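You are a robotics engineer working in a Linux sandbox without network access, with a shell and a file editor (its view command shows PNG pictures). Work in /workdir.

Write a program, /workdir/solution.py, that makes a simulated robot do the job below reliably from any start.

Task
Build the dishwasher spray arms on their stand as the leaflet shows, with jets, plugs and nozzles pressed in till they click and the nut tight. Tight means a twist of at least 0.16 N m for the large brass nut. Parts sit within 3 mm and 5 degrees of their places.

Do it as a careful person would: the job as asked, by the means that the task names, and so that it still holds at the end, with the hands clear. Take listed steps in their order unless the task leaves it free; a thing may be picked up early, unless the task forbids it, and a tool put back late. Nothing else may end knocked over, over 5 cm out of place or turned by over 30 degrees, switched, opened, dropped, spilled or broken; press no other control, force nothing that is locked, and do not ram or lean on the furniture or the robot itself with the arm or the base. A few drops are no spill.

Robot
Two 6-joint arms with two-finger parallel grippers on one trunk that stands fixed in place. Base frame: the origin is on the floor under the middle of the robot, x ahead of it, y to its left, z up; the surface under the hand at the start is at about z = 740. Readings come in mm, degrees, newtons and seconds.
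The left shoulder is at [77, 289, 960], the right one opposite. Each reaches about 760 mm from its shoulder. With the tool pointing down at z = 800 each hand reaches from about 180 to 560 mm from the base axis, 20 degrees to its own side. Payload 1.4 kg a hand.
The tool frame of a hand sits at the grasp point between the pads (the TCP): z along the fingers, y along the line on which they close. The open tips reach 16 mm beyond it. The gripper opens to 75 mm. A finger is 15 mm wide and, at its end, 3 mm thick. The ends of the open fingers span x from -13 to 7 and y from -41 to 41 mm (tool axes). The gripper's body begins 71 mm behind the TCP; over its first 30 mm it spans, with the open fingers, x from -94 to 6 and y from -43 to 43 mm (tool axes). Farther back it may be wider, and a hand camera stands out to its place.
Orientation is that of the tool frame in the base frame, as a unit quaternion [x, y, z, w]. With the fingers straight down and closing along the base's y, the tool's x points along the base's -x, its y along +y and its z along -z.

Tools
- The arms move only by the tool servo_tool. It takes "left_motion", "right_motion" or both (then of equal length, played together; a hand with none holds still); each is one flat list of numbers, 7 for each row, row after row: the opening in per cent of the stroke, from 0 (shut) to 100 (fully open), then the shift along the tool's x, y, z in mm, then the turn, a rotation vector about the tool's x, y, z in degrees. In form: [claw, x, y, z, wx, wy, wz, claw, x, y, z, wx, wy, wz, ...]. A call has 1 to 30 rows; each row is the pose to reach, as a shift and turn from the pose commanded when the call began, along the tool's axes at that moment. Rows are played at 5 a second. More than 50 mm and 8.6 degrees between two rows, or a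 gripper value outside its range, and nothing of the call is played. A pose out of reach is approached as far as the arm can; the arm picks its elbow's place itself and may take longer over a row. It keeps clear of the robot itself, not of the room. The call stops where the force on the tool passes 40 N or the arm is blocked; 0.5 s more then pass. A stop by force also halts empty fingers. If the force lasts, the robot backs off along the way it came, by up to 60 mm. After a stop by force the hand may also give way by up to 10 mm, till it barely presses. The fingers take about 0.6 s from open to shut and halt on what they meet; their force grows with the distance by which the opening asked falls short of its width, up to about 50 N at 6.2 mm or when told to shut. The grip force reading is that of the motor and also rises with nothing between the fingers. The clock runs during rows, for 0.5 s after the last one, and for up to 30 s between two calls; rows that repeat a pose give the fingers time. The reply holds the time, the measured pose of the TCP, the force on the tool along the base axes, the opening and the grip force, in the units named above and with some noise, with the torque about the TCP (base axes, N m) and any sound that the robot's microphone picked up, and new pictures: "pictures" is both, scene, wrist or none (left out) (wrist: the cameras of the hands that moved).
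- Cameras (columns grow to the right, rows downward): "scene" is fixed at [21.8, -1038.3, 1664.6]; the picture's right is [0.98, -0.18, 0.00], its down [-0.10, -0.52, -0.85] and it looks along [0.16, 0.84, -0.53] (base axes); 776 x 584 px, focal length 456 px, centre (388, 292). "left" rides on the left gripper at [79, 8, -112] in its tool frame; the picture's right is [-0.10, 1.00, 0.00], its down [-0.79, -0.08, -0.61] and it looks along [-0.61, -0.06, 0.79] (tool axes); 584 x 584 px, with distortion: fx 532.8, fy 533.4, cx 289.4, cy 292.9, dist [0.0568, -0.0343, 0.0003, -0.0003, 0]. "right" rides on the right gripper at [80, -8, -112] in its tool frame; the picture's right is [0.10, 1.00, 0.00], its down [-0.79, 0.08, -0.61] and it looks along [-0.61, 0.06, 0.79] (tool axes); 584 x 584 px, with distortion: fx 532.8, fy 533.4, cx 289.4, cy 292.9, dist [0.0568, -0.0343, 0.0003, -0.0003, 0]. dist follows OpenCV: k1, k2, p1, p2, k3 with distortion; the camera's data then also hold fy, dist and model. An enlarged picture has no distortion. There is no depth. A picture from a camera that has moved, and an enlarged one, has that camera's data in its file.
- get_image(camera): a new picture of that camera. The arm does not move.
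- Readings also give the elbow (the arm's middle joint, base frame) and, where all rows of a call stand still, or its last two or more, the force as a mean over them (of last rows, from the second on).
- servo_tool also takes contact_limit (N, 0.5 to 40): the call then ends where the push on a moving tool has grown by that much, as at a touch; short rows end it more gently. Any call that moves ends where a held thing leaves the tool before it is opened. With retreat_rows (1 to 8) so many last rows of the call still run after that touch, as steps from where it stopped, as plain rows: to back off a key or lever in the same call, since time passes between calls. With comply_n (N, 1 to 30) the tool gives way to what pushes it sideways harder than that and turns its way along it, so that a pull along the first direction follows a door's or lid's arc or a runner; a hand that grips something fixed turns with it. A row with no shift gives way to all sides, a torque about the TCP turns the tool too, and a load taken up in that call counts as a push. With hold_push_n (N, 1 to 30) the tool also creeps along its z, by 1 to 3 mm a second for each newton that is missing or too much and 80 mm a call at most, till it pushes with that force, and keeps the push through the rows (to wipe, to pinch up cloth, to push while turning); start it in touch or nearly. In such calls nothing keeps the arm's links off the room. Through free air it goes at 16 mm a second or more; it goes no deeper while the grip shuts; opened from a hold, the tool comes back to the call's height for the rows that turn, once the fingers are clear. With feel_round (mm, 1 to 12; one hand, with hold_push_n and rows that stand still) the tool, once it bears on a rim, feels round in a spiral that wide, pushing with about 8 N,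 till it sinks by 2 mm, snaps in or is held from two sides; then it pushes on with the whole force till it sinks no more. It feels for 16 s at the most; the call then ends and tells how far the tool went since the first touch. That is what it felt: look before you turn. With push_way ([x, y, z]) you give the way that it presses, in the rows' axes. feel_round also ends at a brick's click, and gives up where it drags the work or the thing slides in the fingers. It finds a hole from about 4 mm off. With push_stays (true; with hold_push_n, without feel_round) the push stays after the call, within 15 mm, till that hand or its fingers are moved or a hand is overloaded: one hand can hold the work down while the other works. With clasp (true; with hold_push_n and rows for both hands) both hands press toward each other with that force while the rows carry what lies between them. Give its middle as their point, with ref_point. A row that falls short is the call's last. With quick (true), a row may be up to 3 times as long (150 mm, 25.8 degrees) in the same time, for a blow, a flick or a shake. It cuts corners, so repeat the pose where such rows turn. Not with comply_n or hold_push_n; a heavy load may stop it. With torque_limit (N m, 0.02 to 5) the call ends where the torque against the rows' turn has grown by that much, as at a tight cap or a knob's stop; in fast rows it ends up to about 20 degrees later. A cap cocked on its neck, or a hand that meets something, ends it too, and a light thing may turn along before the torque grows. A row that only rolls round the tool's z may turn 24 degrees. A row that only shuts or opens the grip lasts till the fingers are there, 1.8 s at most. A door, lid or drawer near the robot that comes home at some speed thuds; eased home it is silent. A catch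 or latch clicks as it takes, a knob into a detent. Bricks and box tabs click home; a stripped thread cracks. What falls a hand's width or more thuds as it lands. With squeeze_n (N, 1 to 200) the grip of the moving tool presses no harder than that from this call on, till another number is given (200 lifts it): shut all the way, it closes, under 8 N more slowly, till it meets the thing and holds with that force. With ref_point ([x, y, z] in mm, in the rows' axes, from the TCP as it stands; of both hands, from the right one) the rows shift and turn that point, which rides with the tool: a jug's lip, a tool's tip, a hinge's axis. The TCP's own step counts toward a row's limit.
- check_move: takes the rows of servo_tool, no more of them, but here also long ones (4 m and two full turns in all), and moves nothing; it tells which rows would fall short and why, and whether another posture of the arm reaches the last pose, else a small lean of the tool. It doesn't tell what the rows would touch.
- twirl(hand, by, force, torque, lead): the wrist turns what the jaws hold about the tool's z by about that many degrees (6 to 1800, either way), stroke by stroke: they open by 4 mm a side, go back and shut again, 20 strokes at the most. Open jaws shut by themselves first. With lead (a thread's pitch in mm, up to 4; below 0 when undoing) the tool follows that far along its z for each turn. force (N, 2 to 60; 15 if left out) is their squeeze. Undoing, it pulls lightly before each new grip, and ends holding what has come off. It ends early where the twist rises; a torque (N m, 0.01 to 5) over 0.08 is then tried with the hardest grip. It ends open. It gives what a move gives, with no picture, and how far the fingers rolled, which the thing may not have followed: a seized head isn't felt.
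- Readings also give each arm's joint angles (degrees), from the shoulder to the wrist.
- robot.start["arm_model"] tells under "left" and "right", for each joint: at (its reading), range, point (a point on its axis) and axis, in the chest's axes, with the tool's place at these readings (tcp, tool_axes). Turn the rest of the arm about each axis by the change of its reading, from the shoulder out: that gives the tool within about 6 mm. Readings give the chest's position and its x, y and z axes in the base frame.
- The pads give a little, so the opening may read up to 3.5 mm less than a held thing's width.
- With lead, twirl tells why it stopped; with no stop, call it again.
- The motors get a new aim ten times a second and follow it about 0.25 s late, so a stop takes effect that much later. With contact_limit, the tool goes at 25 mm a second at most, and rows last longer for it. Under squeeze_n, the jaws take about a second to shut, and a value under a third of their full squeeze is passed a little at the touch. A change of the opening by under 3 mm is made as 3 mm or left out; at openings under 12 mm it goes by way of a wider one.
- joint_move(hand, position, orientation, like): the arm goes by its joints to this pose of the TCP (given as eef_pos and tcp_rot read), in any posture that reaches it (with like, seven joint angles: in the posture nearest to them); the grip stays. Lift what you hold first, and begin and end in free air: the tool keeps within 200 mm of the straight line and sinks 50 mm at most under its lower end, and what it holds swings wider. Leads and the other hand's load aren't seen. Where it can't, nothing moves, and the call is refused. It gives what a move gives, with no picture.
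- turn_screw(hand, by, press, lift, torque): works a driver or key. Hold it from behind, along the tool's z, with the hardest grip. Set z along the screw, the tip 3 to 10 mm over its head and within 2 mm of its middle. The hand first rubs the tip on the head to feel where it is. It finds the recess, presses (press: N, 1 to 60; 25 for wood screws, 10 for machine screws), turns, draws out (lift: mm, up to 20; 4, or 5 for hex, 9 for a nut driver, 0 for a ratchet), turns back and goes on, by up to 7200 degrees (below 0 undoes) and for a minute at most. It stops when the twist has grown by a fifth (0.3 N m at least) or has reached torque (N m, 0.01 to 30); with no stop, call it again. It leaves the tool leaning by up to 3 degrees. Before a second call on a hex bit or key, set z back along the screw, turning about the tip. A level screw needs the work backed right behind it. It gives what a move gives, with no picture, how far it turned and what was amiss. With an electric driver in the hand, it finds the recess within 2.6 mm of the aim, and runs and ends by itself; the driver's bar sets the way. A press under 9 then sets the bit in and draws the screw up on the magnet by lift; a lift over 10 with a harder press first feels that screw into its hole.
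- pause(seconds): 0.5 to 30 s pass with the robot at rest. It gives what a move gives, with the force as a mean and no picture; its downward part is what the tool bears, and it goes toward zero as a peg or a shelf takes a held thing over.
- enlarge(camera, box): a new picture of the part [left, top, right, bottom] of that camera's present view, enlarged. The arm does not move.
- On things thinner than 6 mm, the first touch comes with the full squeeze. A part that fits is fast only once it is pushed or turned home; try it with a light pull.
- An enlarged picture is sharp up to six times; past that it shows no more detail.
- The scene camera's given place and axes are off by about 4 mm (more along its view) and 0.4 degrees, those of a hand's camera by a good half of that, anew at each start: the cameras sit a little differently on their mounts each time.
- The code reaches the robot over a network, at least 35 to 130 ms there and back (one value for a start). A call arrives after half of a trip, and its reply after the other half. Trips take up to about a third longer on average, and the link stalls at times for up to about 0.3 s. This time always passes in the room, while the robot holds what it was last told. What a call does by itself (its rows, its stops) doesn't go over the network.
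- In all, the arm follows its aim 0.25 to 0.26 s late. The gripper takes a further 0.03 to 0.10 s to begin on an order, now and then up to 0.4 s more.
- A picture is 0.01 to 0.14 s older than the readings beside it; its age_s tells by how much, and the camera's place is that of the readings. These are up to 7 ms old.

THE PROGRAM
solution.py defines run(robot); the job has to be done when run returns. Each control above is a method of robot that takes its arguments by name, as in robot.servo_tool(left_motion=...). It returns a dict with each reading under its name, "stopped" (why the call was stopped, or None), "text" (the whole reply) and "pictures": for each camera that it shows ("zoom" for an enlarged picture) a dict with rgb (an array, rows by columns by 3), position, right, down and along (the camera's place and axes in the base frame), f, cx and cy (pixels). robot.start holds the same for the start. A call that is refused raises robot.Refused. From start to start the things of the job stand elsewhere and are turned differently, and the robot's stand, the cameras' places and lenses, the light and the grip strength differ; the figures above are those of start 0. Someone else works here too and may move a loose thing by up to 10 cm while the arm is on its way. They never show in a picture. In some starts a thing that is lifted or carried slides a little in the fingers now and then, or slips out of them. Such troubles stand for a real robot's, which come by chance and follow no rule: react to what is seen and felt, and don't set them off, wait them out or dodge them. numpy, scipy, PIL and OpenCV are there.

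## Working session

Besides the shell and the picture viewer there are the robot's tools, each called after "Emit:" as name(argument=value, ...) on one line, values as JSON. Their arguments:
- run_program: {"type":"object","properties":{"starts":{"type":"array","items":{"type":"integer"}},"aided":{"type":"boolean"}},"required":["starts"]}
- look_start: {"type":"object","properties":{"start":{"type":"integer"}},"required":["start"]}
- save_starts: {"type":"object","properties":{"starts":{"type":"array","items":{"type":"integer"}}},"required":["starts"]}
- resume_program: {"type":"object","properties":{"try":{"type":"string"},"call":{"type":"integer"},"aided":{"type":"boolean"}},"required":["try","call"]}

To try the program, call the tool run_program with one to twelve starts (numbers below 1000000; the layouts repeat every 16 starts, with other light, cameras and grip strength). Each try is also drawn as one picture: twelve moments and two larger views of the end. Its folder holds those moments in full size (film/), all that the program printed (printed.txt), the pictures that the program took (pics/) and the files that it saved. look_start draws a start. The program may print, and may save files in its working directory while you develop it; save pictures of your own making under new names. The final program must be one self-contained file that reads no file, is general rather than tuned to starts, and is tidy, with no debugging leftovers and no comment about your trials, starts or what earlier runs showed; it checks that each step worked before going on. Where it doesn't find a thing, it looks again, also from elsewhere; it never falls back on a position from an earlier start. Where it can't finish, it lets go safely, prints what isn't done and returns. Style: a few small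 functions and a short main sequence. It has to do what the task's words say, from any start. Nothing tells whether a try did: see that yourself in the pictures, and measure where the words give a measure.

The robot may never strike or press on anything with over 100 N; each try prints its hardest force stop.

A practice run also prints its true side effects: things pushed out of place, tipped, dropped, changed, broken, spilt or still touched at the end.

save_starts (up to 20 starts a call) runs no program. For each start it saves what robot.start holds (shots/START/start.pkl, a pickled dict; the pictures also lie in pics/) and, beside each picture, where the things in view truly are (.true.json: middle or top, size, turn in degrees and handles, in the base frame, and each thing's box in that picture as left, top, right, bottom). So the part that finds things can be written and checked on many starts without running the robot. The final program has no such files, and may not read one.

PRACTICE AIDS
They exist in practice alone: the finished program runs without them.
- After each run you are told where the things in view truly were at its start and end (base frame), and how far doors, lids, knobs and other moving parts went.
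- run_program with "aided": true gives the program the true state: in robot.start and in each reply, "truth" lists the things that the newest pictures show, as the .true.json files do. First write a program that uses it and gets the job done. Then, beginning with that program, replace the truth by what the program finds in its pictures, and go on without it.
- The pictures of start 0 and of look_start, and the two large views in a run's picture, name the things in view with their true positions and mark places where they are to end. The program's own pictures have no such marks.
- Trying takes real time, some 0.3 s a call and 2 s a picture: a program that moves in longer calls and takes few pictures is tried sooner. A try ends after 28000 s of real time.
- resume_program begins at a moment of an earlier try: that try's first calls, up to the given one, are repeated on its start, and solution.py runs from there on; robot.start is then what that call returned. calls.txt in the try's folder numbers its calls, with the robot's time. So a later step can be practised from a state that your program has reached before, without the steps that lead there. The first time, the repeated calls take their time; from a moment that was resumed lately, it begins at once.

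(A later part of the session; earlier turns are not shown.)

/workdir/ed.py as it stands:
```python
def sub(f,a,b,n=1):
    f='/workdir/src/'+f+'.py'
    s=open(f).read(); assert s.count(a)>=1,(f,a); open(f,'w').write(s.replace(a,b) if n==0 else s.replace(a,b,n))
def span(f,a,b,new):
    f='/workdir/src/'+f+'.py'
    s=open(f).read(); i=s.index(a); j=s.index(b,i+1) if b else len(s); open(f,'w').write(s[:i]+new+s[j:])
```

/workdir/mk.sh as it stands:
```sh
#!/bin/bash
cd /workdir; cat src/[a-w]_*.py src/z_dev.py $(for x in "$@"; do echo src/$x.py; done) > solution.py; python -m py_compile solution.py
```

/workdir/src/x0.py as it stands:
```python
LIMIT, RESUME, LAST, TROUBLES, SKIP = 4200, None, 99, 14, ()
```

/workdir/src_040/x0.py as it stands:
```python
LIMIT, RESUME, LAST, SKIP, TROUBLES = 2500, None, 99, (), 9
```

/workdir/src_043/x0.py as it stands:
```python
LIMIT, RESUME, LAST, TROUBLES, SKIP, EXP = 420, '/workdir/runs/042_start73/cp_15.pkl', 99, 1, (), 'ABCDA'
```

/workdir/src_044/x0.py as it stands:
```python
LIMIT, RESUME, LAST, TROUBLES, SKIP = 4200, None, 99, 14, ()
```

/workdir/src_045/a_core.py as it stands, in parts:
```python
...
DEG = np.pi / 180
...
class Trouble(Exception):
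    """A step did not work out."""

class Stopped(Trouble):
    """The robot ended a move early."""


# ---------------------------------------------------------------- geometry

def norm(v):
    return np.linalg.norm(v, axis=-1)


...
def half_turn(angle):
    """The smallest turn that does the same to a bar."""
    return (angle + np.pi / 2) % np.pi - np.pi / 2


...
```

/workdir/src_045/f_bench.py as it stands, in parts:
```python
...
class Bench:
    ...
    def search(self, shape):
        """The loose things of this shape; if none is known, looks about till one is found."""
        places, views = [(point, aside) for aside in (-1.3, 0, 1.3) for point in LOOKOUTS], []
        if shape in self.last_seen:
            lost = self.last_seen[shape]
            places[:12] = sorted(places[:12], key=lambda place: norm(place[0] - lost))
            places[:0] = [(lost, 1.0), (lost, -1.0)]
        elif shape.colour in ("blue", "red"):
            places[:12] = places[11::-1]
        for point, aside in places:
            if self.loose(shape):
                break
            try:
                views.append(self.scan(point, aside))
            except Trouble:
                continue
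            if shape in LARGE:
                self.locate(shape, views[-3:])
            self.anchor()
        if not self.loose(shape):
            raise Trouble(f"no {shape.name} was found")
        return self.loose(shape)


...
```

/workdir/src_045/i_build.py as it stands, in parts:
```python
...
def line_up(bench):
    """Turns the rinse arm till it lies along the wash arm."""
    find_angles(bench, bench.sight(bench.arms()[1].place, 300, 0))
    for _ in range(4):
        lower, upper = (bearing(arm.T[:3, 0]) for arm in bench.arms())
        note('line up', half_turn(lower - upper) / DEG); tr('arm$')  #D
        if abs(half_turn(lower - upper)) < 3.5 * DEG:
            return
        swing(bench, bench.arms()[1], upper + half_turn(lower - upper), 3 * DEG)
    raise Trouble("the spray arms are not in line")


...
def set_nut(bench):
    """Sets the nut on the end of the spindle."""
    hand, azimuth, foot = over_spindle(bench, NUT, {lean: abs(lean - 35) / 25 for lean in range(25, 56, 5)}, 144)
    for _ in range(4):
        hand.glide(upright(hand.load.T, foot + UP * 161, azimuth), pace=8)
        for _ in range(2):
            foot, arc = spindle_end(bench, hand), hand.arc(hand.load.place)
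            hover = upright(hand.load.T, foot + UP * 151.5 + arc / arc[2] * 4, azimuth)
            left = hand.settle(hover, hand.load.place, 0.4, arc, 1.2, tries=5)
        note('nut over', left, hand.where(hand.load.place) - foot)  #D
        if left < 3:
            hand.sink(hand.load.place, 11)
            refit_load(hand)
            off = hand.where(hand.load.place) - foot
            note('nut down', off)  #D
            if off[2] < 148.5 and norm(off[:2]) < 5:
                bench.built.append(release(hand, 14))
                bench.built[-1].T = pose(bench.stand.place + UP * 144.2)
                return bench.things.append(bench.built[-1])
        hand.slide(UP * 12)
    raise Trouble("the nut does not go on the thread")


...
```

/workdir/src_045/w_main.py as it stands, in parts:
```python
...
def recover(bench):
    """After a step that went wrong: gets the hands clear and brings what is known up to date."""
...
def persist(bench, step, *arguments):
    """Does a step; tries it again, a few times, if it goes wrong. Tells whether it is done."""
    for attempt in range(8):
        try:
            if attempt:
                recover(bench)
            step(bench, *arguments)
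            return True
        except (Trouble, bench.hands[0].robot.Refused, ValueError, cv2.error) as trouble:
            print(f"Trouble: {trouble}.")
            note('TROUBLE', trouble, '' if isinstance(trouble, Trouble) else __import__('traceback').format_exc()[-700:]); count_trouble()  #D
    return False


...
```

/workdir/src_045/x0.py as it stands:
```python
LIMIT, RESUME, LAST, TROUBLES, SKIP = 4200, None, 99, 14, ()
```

```bash
cd /workdir && p(){ echo "=== $1"; awk -F'[][ ]' -v a=$2 -v b=$3 '$2>=a && $2<=b' runs/045_start$1/notes.txt | grep -v "colours\|CHECKP\|TRUTH\|holes" | cut -c1-150; }; p 92 490 522; p 92 604 652; p 94 227 330; p 97 183 210; p 98 123 140
```

```text
=== 92
[490 1383s] ===== 11 plug 1 cpu 106
[490 1383s] direct red plug [481.39 197.82 763.26] 0.83 left
[494 1399s] refit red plug [479.29 196.72 762.64] [-2.1  -1.1  -0.63] [ 0.1  -0.54  0.23] 0.71
[503 1413s] placed left 3.17 [ 1.3  -0.16  3.2 ]
[504 1415s] TROUBLE the fingers do not get round the red plug 
[508 1433s] find stand 0.57 [ 0.41 -0.26  0.05]
[508 1436s] angle steel wash arm -1.27 [ 0.17  0.02 -1.21] 0.77
[508 1436s] direct red plug [479.29 196.72 762.64] 1.01 left
[511 1451s] refit red plug [479.44 197.24 762.77] [0.16 0.52 0.13] [ 0.12 -0.02 -0.67] 0.97
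[518 1461s] placed left 0.62 [-1.04 -0.15 -0.41]
[519 1464s] gripped left 0.62 21.2 [-0.87 -0.15 -0.45]
[521 1470s] load red plug [-0.77 -0.08 13.27] [ 0.24 -0.08 -0.27] [ 0.13  0.35 -0.22] 0.88 1 21.2
[521 1470s] setting left 1.04
[521 1470s] held -33.44 [ 0.28 -0.08 -0.8 ]
=== 92
[604 1847s] ===== 13 the spacer cpu 131
[604 1848s] direct orange spacer [ 594.58 -241.05  753.97] inf None
[604 1851s] detour [ 594.58 -241.05  753.97] 2.54 1.59 right [383.48  89.05 772.3 ]
[607 1869s] refit orange spacer [ 595.56 -242.31  751.32] [ 0.99 -1.26 -2.65] [0.87 2.25 0.07] 0.64
[613 1878s] placed right 0.26 [-0.19  0.21  0.28]
[614 1881s] gripped right 0.26 27.0 [-0.38 -0.09  0.14]
[616 1887s] load orange spacer [2.12 0.19 8.44] [ 0.86  0.19 -0.4 ] [-0.18 -0.27 -0.63] 0.7 1 27.0
[622 1916s] identify orange spacer [386.71  91.27 761.4 ] [-0.2  -0.98 -0.  ] 0.69
[622 1917s] anchor orange spacer [386.67  88.25 763.07] 1.67 [ 0.23 -0.91 -0.  ] 0.61
[622 1917s] direct orange spacer [386.67  88.25 763.07] 0.86 left
[625 1934s] refit orange spacer [386.14  91.12 762.37] [-0.53  2.87 -0.7 ] [0.12 1.52 0.39] 0.91
[634 1948s] placed left 10.96 [ 0.75 -1.21 10.92]
[635 1951s] TROUBLE the fingers do not get round the orange spacer 
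[638 1963s] find stand 0.56 [ 0.32 -0.41 -0.02]
[638 1969s] angle steel wash arm 116.53 [ 0.14 -0.24 -1.81] 0.82
[638 1970s] direct orange spacer [386.14  91.12 762.37] 2.19 left
[641 1988s] refit orange spacer [386.08  90.55 761.62] [-0.06 -0.57 -0.75] [ 0.05  0.08 -0.08] 0.94
[650 2004s] placed left 1.48 [ 1.59 -0.64  1.75]
[651 2009s] gripped left 1.48 27.4 [ 0.5  -0.6   1.57]
=== 94
[227 645s] ===== 8 jet 4 cpu 68
[227 645s] direct blue jet [427.15 340.02 756.55] inf None
[227 647s] detour [427.15 340.02 756.55] 1.44 0.54 left [334.43 -92.22 771.06]
[229 656s] refit blue jet [428.04 340.48 757.01] [0.9  0.46 0.46] [-0.2   1.49 -0.4 ] 0.69
[232 660s] placed left 0.79 [ 0.33 -0.35  0.7 ]
[233 662s] gripped left 0.79 21.6 [ 0.18 -0.37  0.73]
[235 666s] load blue jet [-2.52  4.71 12.33] [-4.73  0.21  0.04] [-0.39  0.12 -0.11] 0.23 8 21.6
[235 666s] TROUBLE the blue jet is not held properly 
[238 675s] find stand 0.51 [ 1.39 -0.67  0.05]
[238 676s] angle steel wash arm 128.85 [-1.54  0.16  0.66] 0.84
[238 676s] setting left inf
[244 694s] identify blue jet [340.09 -90.95 761.23] [ 0.61  0.79 -0.01] 0.67
[244 695s] anchor blue jet [342.   -92.72 758.21] -3.02 [-0.01 -0.94  0.  ] 0.45
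[244 695s] direct blue jet [342.   -92.72 758.21] 0.77 left
[246 701s] refit blue jet [339.87 -91.74 760.63] [-2.12  0.97  2.42] [-0.46 -0.18 -0.17] 0.84
[251 706s] placed left 0.39 [-1.    0.4  -0.02]
[252 708s] gripped left 0.39 14.8 [-1.96  0.72 -0.38]
[254 711s] load blue jet [-1.62  0.04 13.77] [-0.38  0.04 -0.08] [ 0.07  0.03 -0.01] 0.74 1 14.8
[254 711s] setting left 0.45
[254 711s] held -45.87 [-0.17  0.04 -0.77]
[256 715s] load blue jet [-1.61  0.03 13.76] [ 0.   -0.01 -0.01] [ 0.05 -0.01  0.01] 0.72 1 14.3
[256 715s] setting left 0.45
[256 715s] held -45.88 [-0.17  0.03 -0.78]
[258 724s] load blue jet [-1.51  0.05 13.64] [ 0.1   0.02 -0.12] [-0.08  0.48 -0.01] 0.81 1 14.3
[258 724s] measure [ 0.22 -5.33 14.48] [-4.97  0.79] [-2.39  0.12  0.42] 128.7 0.65
[258 724s] landing 6.98 15.01
[260 729s] load blue jet [-1.69  0.04 13.92] [-0.18 -0.    0.27] [-0.04  0.09 -0.02] 0.81 1 14.3
[260 729s] measure [-2.68 -0.14  6.22] [-4.46  0.35] [-2.57  0.44  0.39] 128.7 0.67
[260 729s] landing 0.47 6.72
[262 737s] descended [-0.27 -0.15 -0.98] [-3.3, 6.9, 2.9]
[263 739s] load blue jet [-1.86 -0.06 14.35] [-0.17 -0.1   0.43] [0.55 0.81 0.51] 0.78 1 14.3
[263 740s] miss [ 0.37 -0.59 -1.29] [ 0.07 -0.54] [-0.25 -0.01 -0.05] 0.68
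[264 746s] push 7 [-1.38 -0.43 -6.26] [0.0, 1.4, 6.6] 14.3
[265 750s] TEXT heard: snap
[265 750s] push 13 [ -2.78  -0.44 -14.58] [-1.2, 1.5, 13.1] 14.3
[268 758s] ===== 9 jet 5 cpu 77
[268 759s] direct blue jet [366.25 321.1  756.58] inf None
[268 761s] detour [366.25 321.1  756.58] 2.72 1.48 left [349.53 390.71 769.22]
[271 771s] refit blue jet [365.95 321.6  759.81] [-0.3   0.51  3.22] [ 2.55  1.21 -0.04] 0.74
[282 783s] placed left 6.65 [-2.58  0.07  6.33]
[283 785s] TROUBLE the fingers do not get round the blue jet 
[285 790s] find stand 0.56 [ 0.61 -0.04 -0.23]
[285 791s] angle steel wash arm 128.11 [-2.62  0.88  0.78] 0.8
[285 791s] direct blue jet [365.95 321.6  759.81] inf None
[285 793s] detour [365.95 321.6  759.81] 2.37 1.29 left [347.82 -86.96 772.49]
[287 801s] refit blue jet [365.94 320.12 759.24] [-0.01 -1.49 -0.57] [-0.35 -0.27  0.26] 0.63
[296 812s] placed left 7.6 [-3.08 -0.18  7.06]
[297 814s] TROUBLE the fingers do not get round the blue jet 
[299 819s] find stand 0.59 [-2.02  0.23  0.03]
[299 820s] angle steel wash arm 128.05 [-1.2   0.51 -0.38] 0.81
[299 820s] direct blue jet [365.94 320.12 759.24] inf None
[299 823s] detour [365.94 320.12 759.24] 3.0 1.82 left [348.85 396.82 771.22]
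[301 830s] refit blue jet [365.28 321.2  760.23] [-0.66  1.08  0.99] [ 2.35  2.09 -0.19] 0.79
[310 840s] placed left 0.9 [-0.52  0.15  0.97]
[311 842s] gripped left 0.9 15.0 [-0.37  0.16  0.87]
[313 846s] load blue jet [ 0.98  0.18 15.75] [0.14 0.18 0.79] [-0.43 -1.32  0.72] 0.72 1 15.0
[320 862s] identify blue jet [342.4  392.52 760.42] [-0.19 -0.98  0.01] 0.88
[320 863s] anchor blue jet [343.09 393.05 756.55] -3.88 [ 0.56 -0.17 -0.  ] 0.65
[320 863s] direct blue jet [343.09 393.05 756.55] 1.05 left
[322 868s] refit blue jet [342.53 392.96 759.41] [-0.57 -0.09  2.86] [0.17 0.47 0.35] 0.85
[328 874s] placed left 0.43 [-0.68  0.3  -0.33]
[329 877s] gripped left 0.43 14.8 [-0.98  0.25 -0.45]
=== 97
[183 525s] ===== 6 jet 2 cpu 60
[183 525s] direct blue jet [610.44 376.25 756.19] 1.9 left
[185 530s] refit blue jet [610.27 376.03 754.81] [-0.17 -0.22 -1.38] [-0.01  0.23 -0.05] 0.83
[194 543s] placed left 1.73 [3.64 0.44 1.49]
[195 545s] gripped left 1.73 0.0 [7.16 1.57 3.66]
[197 548s] TROUBLE the fingers missed the blue jet 
[199 554s] find stand 0.45 [ 1.85 -0.01 -0.04]
[199 555s] angle steel wash arm 133.58 [-1.14  0.07 -0.46] 0.77
[199 555s] direct blue jet [643.12 168.24 747.98] inf None
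[199 556s] detour [643.12 168.24 747.98] 1.8 0.62 left [481.51 348.24 769.02]
[201 561s] refit blue jet [643.56 169.91 746.53] [ 0.44  1.67 -1.45] [-1.13 -0.38 -0.32] 0.73
[205 566s] placed left 0.54 [-0.89 -0.52  0.41]
[206 568s] gripped left 0.54 20.8 [-0.91 -0.5   0.4 ]
[208 572s] load blue jet [-0.62 -4.84 12.05] [-2.68 -0.34  0.11] [ 1.58 -0.13 -1.68] 0.36 8 20.8
=== 98
[123 413s] seated [ 0.89 -0.26 -1.18] [-0.   -0.01  1.  ] 0.5
[123 413s] ===== 4 the wash arm cpu 50
[123 413s] direct steel wash arm [443.76  23.21 766.02] 0.36 left
[126 426s] refit steel wash arm [444.8   22.54 765.17] [ 1.05 -0.66 -0.85] [0.13 1.52 0.53] 0.66
[130 430s] placed left 0.6 [-1.53 -0.06  0.44]
[131 432s] gripped left 0.6 39.4 [-1.01 -0.11  0.39]
[133 438s] load steel wash arm [ 0.57 -0.02  5.5 ] [ 0.22 -0.02 -0.69] [-0.45  0.07  0.4 ] 0.79 1 39.4
[133 438s] setting left 0.09
[133 438s] held 40.09 [ 0.57 -0.02 -0.5 ]
[135 447s] load steel wash arm [ 0.75 -0.04  5.28] [ 0.18 -0.02 -0.22] [-0.09  0.06  0.13] 0.77 1 39.4
[135 447s] spindle [578.58  -4.66 740.06] [0. 0. 0.] 0.0 load [ 14.45  29.   162.72] [-0.01 -0.22]
[135 447s] TROUBLE the spindle is not where it was 
[139 464s] find stand 0.55 [ 1.6  -0.18 -0.02]
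[139 465s] setting left 0.46
[139 465s] held 40.15 [ 0.75 -0.04 -0.72]
```

```bash
cd /workdir && python - <<'EOF'
from ed import *
sub('a_core', '''class Stopped(Trouble):
    """The robot ended a move early."""
''', '''class Stopped(Trouble):
    """The robot ended a move early."""


class Missing(Trouble):
    """A search of the whole table did not find a thing."""
''')
sub('f_bench', 'raise Trouble(f"no {shape.name} was found")', 'raise Missing(f"no {shape.name} was found")')
sub('w_main', '''    for attempt in range(8):
        try:
            if attempt:
                recover(bench)''', '''    failures = 0
    while failures < 9:
        try:
            if failures:
                recover(bench)''')
sub('w_main', '''            print(f"Trouble: {trouble}.")
''', '''            print(f"Trouble: {trouble}.")
            failures += 3 if isinstance(trouble, Missing) else 1
''')
sub('i_build', "if off[2] < 148.5 and norm(off[:2]) < 5:", "if off[2] < 148.5 and norm(off[:2]) < 3:")
sub('i_build', "        if abs(half_turn(lower - upper)) < 3.5 * DEG:", "        if abs(half_turn(lower - upper)) < 3 * DEG:")
sub('i_build', "upper + half_turn(lower - upper), 3 * DEG)", "upper + half_turn(lower - upper), 2.6 * DEG)")
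EOF
sed -i 's/= 4200,/= 7000,/' src/x0.py; ./mk.sh x0 x2; cat src/x0.py
grep -h "\] swing" runs/045*/notes.txt | wc -l; for s in 92 93 98 100; do grep "swing\|line up\|=== 19" runs/045_start$s/notes.txt | tail -9 | cut -c1-50 | tr '\n' ' '; echo; done; grep -h "cpu" runs/045_start9[678]/notes.txt | grep "== 22"; awk -F'[][ ]' '$2>=745 && $2<=770' runs/045_start97/notes.txt | grep -v "colours\|CHECKP\|TRUTH" | cut -c1-150
```

```text
LIMIT, RESUME, LAST, TROUBLES, SKIP = 7000, None, 99, 14, ()
146
[790 2528s] swing 25.35 160.35 [795 2570s] swing 134.86 160.35 [799 2594s] swing 158.19 160.35 [967 3257s] ===== 19 lining up the arms cpu 218 [969 3268s] line up -44.01 [969 3268s] swing 160.52 116.52 [973 3299s] swing 114.07 116.52 [973 3299s] line up 2.36 [1124 3922s] line up 3.38 
[546 2006s] swing 91.39 90.38 [675 2576s] swing 100.09 160.09 [681 2625s] swing 160.91 160.09 [733 2821s] ===== 19 lining up the arms cpu 168 [736 2842s] line up -39.57 [736 2842s] swing 163.21 123.64 [740 2871s] swing 125.77 123.64 [740 2871s] line up -2.41 [894 3742s] line up -2.3 
[456 1618s] swing -54.55 306.2 [690 2739s] swing 28.36 178.36 [695 2783s] swing 137.14 178.36 [701 2831s] swing 176.59 178.36 [828 3436s] ===== 19 lining up the arms cpu 215 [830 3451s] line up -51.14 [830 3451s] swing 175.23 124.09 [834 3484s] swing 121.92 124.09 [834 3484s] line up 2.14 
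[569 2111s] swing 29.16 164.16 [574 2164s] swing 139.54 164.16 [578 2197s] swing 162.73 164.16 [701 2774s] ===== 19 lining up the arms cpu 176 [704 2795s] line up 4.36 [704 2795s] swing 158.74 163.09 [708 2827s] swing 165.13 163.09 [708 2827s] line up -1.89 [892 3769s] line up -2.0 
[890 3573s] ===== 22 tightening the nut cpu 287
[1005 3637s] ===== 22 tightening the nut cpu 284
[886 3586s] ===== 22 tightening the nut cpu 235
[747 2546s] load yellow nozzle [-2.72  0.08 14.03] [ 0.02  0.   -0.01] [-0.03 -0.02  0.03] 0.78 1 12.5
[747 2546s] miss [ 0.06 -0.08  0.7 ] [-4.91 -0.25] [  0.44  -0.43 -10.  ] 0.95
[748 2555s] push 7 [ 0.3  -2.35 -9.21] [-1.2, -1.1, 6.2] 12.5
[749 2560s] TEXT heard: snap
[749 2560s] push 13 [  0.5   -4.11 -20.77] [-2.9, -0.5, 13.3] 12.5
[752 2576s] ===== 17 nozzle 3 cpu 162
[752 2576s] holes [2.15 7.  ] 45 [1.2 7. ]
[752 2576s] swing 0.47 45.47
[757 2608s] angle green rinse arm 47.44 [-1.47  0.33  0.08] 0.73
[757 2613s] angle steel wash arm 144.74 [-1.62  0.8  -0.45] 0.71
[757 2613s] swing 47.44 45.47
[757 2613s] holes [7 7]
[757 2613s] TROUBLE the place of the yellow nozzle is out of reach 
[759 2621s] find stand 0.4 [-0.14 -0.35  0.01]
[759 2622s] angle green rinse arm 47.8 [ 0.05  0.17 -0.64] 0.77
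[759 2625s] angle steel wash arm 144.7 [-1.47  0.76 -0.03] 0.76
[759 2625s] holes [7 7] 75 [7.   1.96]
[759 2625s] swing 47.8 122.8
[765 2670s] angle green rinse arm 123.92 [-0.37  3.03  0.25] 0.76
[765 2677s] angle steel wash arm 145.14 [-0.35  3.   -0.06] 0.76
[765 2677s] swing 123.92 122.8
[765 2677s] holes [7.   1.96]
[765 2677s] direct yellow nozzle [ 414.03 -424.26  747.04] inf None
[765 2681s] detour [ 641.96 -285.73  747.04] 2.29 0.94 right [ 409.42 -120.15  764.49]
[768 2697s] refit yellow nozzle [ 644.58 -288.03  743.53] [ 2.62 -2.3  -3.51] [0.74 0.09 0.  ] 0.88
```

```bash
cd /workdir && cat src/g_plan.py
```

```text
# ---------------------------------------------------------------- choosing how to hold things

PINCH = np.array([2.0, 0.0, 11.5])      # where the fingertips hold small things
Goal = collections.namedtuple("Goal", "T leans azimuths heights")
Grasp = collections.namedtuple("Grasp", "cost hand held gap")


def holding(shape, lean):
    """A thing's pose in the tool's frame, when the fingers lean like this against its axis."""
    if shape in PUSH_FITS and abs(lean) < 65 * DEG:
        return inverse(placed(leaning(0, lean), np.array([-1.2, 0, 14.3]), UP * min(abs(lean) / (20 * DEG) - 1.95, 0.5)))
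    depth = PINCH if shape.top < 7.9 else np.array([0, 0, 6])
    return inverse(placed(leaning(0, lean), depth, UP * max(shape.top - 6, 0) / 2 * (abs(lean) < 40 * DEG)))


def squared(shape, held):
    """A pose in the tool's frame as the jaws leave it: in the middle, and square to the pads."""
    if abs(held[1, 2]) > 0.7:
        way = np.array([0, np.sign(held[1, 2]), 0])
        return frame(held[:3, 3] * (1, 0, 1) - way * (shape.top + shape.bottom) / 2, way, held[:3, 0])
    return frame(held[:3, 3] * (1, 0, 1), held[:3, 2] * (1, 0, 1), held[:3, 0])


def width_held(shape, held):
    return shape.top - shape.bottom if abs(held[1, 2]) > 0.7 else shape.width


def tool_poses(thing, lean, wide):
    """The tool poses that take a thing with this lean against its axis, or end to end if lean is None."""
    shape, T = thing.shape, thing.T
    if wide and abs(T[2, 2]) < 0.2:
        skewed = [Thing(shape, pose(thing.place) @ turn(2, skew * DEG) @ pose(axes=T[:3, :3])) for skew in (0, -20, 20)]
        return [tool for other in skewed for tool in tool_poses(other, lean, False)]
    if lean is None:
        middle = carry(T, UP * (shape.top + shape.bottom) / 2)
        return [placed(leaning(bearing(T[:3, 2]) + side * np.pi / 2, lean * DEG), PINCH, middle)
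                for side in (-1, 1) for lean in (0, 20, 38) if abs(T[2, 2]) < 0.2]
    if shape.is_arm:
        roll = np.arcsin(T[2, 1])
        turns = [turn(0, -roll * share) @ turn(2, spin) for spin in (0, np.pi) for share in ((0, 0.4) if abs(roll) > 0.15 else (1,))]
    elif abs(T[2, 2]) > 0.9:
        turns = [turn(2, spin * DEG) for spin in range(0, 360, 15)]
    else:
        turns = [turn(2, bearing(T[2, :3]) + spin * DEG) for spin in (0, 180, 14, -14, 166, 194)]
    poses = [T @ spin @ inverse(holding(shape, lean)) for spin in turns]
    return [tool for tool in poses if tool[2, 2] < -0.55]


class Planner:
    """Weighs the ways to take one thing and to bring it to its goal."""

    def __init__(self, bench, shape, goal):
        self.bench, self.shape, self.goal = bench, shape, goal
        self.onward = {(hand, lean): cost for hand in bench.hands for lean, extra in goal.leans.items()
                       if (cost := extra + self.setting(hand, holding(shape, lean * DEG))[0]) < np.inf}

    def setting(self, hand, held):
        """The best tool pose that holds the thing upright at the goal, after its cost."""
        room = Room(self.bench.things, hand, self.shape.width + (4 if self.shape in PUSH_FITS else 10))
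        if self.shape.is_arm:
            room.balls = np.vstack([room.balls, [ball for ball in held_balls(Thing(self.shape, held)) if norm(ball[:3]) > 50]])
        tools = [self.goal.T @ upright(held, 0, azimuth) for azimuth in self.goal.azimuths]
        return min(((room.cost(tool, self.goal.heights), tool) for tool in tools), key=cheapest)

    def grasps(self, thing, options, least=0.0):
        """For each (hand, lean) that can take the thing as it lies, the best grasp."""
        found, rooms = {}, {}
        for hand, lean in options:
            final = lean is not None and self.shape in PUSH_FITS and abs(lean) < 65
            for tool, (spare, extra) in itertools.product(tool_poses(thing, lean and lean * DEG, least < 0), ((11, 0), (5, 0.5))):
                gap = width_held(self.shape, inverse(tool) @ thing.T) + spare
                if hand.solve(tool, 3 * DEG) is None:
                    continue
                if (hand, gap) not in rooms:
                    rooms[hand, gap] = Room([other for other in self.bench.things if other is not self.subject], hand, gap)
                for rise in (0,) if final else (0, 1.5, 3):
                    cost = rooms[hand, gap].cost(up(tool, rise), least=least) + extra + 0.2 * rise + 2 * tool[2, 1] ** 2
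                    if cost < found.get((hand, lean), (np.inf,))[0]:
                        found[hand, lean] = Grasp(cost, hand, inverse(up(tool, rise)) @ thing.T, gap)
                    if cost < 2:
                        break
        return found

    def direct(self, thing, subject=None):
        """The best grasp that takes the thing straight to the goal; its cost is that of the whole way."""
        self.subject = subject or thing
        ways = [grasp._replace(cost=grasp.cost + self.onward[option]) for option, grasp in self.grasps(thing, self.onward).items()]
        return min(ways, key=cheapest, default=Grasp(np.inf, None, None, 0))

    def detour(self, thing, grasps=None):
        """The best way to lay the thing down elsewhere first: (cost, grasp, the tool's pose there)."""
        self.subject = thing
        options = list(itertools.product(self.bench.hands, [*range(-135, 136, 15), None]))
        grasps = grasps or (self.grasps(thing, options) or self.grasps(thing, options, -2.5)).values()
        others = [other for other in self.bench.things if other is not thing]
        spots, known, ways = clear_spots(self.bench, others), {}, [(np.inf, None, None)]
        for grasp in sorted(grasps, key=cheapest):
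            room, held = Room(others, grasp.hand, grasp.gap), squared(self.shape, grasp.held)
            tried = [way for way in ways[1:] if way[1].hand is grasp.hand]
            if len({id(way[1]) for way in tried}) >= 3 or grasp.cost > min(ways, key=cheapest)[0]:
                continue
            for (index, spot), azimuth in itertools.product(enumerate(spots), range(0, 360, 20)):
                tool, resting = laid_down(self.shape, held, spot, azimuth * DEG)
                cost = np.inf if tool is None else grasp.cost + room.cost(tool)
                if cost < np.inf:
                    key = index, round(bearing(resting[:3, 2]) / (10 * DEG)) * (resting[2, 2] < 0.5), round(resting[2, 2])
                    if key not in known:
                        known[key] = min(self.direct(Thing(self.shape, resting), thing).cost, 9 + abs(spot[1]) / 200)
                    ways.append((cost + known[key], grasp, tool))
        return min(ways, key=cheapest)


def upright(held, place, azimuth):
    """The tool pose that holds a thing upright at a place, with the fingers in the plane of this azimuth."""
    return pose(place) @ turn(2, azimuth - bearing(inverse(held)[:3, 1]) + np.pi / 2) @ inverse(held)


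def laid_down(shape, held, spot, azimuth):
    """The tool pose that lays a held part down on a spot, and the pose that the part comes to rest in."""
    slope = np.arctan2(*(leaning(0, 0) @ held)[[0, 2], 2])
    if abs(held[1, 2]) > 0.7:
        leans = [10 * DEG]
    elif shape in PUSH_FITS:
        leans = [slope - np.sign(slope) * tilt * DEG for tilt in (90, 105)]
    else:
        leans = [slope] + [half_turn(slope)] * (shape is not NUT) + [slope - np.sign(slope) * np.pi / 2] * int(held[2, 2] > 0)
    lean = next((lean for lean in leans if -33 * DEG < lean < 47 * DEG), min(leans, key=abs))
    if abs(lean) > 50 * DEG:
        return None, None
    axes = leaning(azimuth, lean)
    part = pose(spot, (axes @ held)[:3, :3])
    axis = part[:3, 2]
    resting = pose(spot) if abs(axis[2]) > 0.9 else frame(spot, flat(axis), UP)
    part, resting = (up(T, spot[2] - carry(T, shape.cloud)[:, 2].min()) for T in (part, resting))
    return up(part, 1.2) @ inverse(held), resting


def clear_spots(bench, things):
    """Some level places, well inside the table and apart from each other, where a part can be laid down."""
    corners = np.vstack([carry(thing.T, thing.shape.bodies[0]) for thing in bench.loose(STAND, JET_BOARD, NOZZLE_BOARD, REST)])
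    hull = cv2.convexHull(np.float32(corners[:, :2]))
    grid = np.array([(x, y, 0.0) for x in range(240, 700, 12) for y in range(-520, 560, 12)
                     if cv2.pointPolygonTest(hull, (x, y), True) > 24])
    grid[:, 2] = bench.floor(grid)
    room = np.zeros(len(grid))
    for radius in (20, 27, 35, 45):
        level = np.all([abs(bench.floor(grid + step) - grid[:, 2]) < 1 for step in circle(radius, 0, count=20)], axis=0)
        room += level * (room == (radius > 20) * room.max())
    for thing in things:
        if thing.shape in PARTS or thing.shape.is_arm or thing.shape is STAND:
            near = [norm((grid - point)[:, :2]) for point in carry(thing.T, thing.shape.cloud[::4])]
            line = carry(thing.T, np.outer(np.linspace(-1, 1, 21), (thing.shape.radius, 0, 0)))
            room[np.min(near + [norm((grid - point)[:, :2]) - 12 for point in line], axis=0) < 30] = 0
    spots = []
    for index in np.argsort(abs(grid[:, 1]) / 300 - room):
        if room[index] and all(norm(grid[index] - spot) > 75 for spot in spots):
            spots.append(grid[index])
    return spots[:14]
```

```bash
cd /workdir && timeout 200 python q46.py 2>&1 | tail -2 && rm -rf src_046 && cp -r src src_046 && ./mk.sh x0 x2
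```

```text
measure 0
{'gap': 0, 'n': 112}
```

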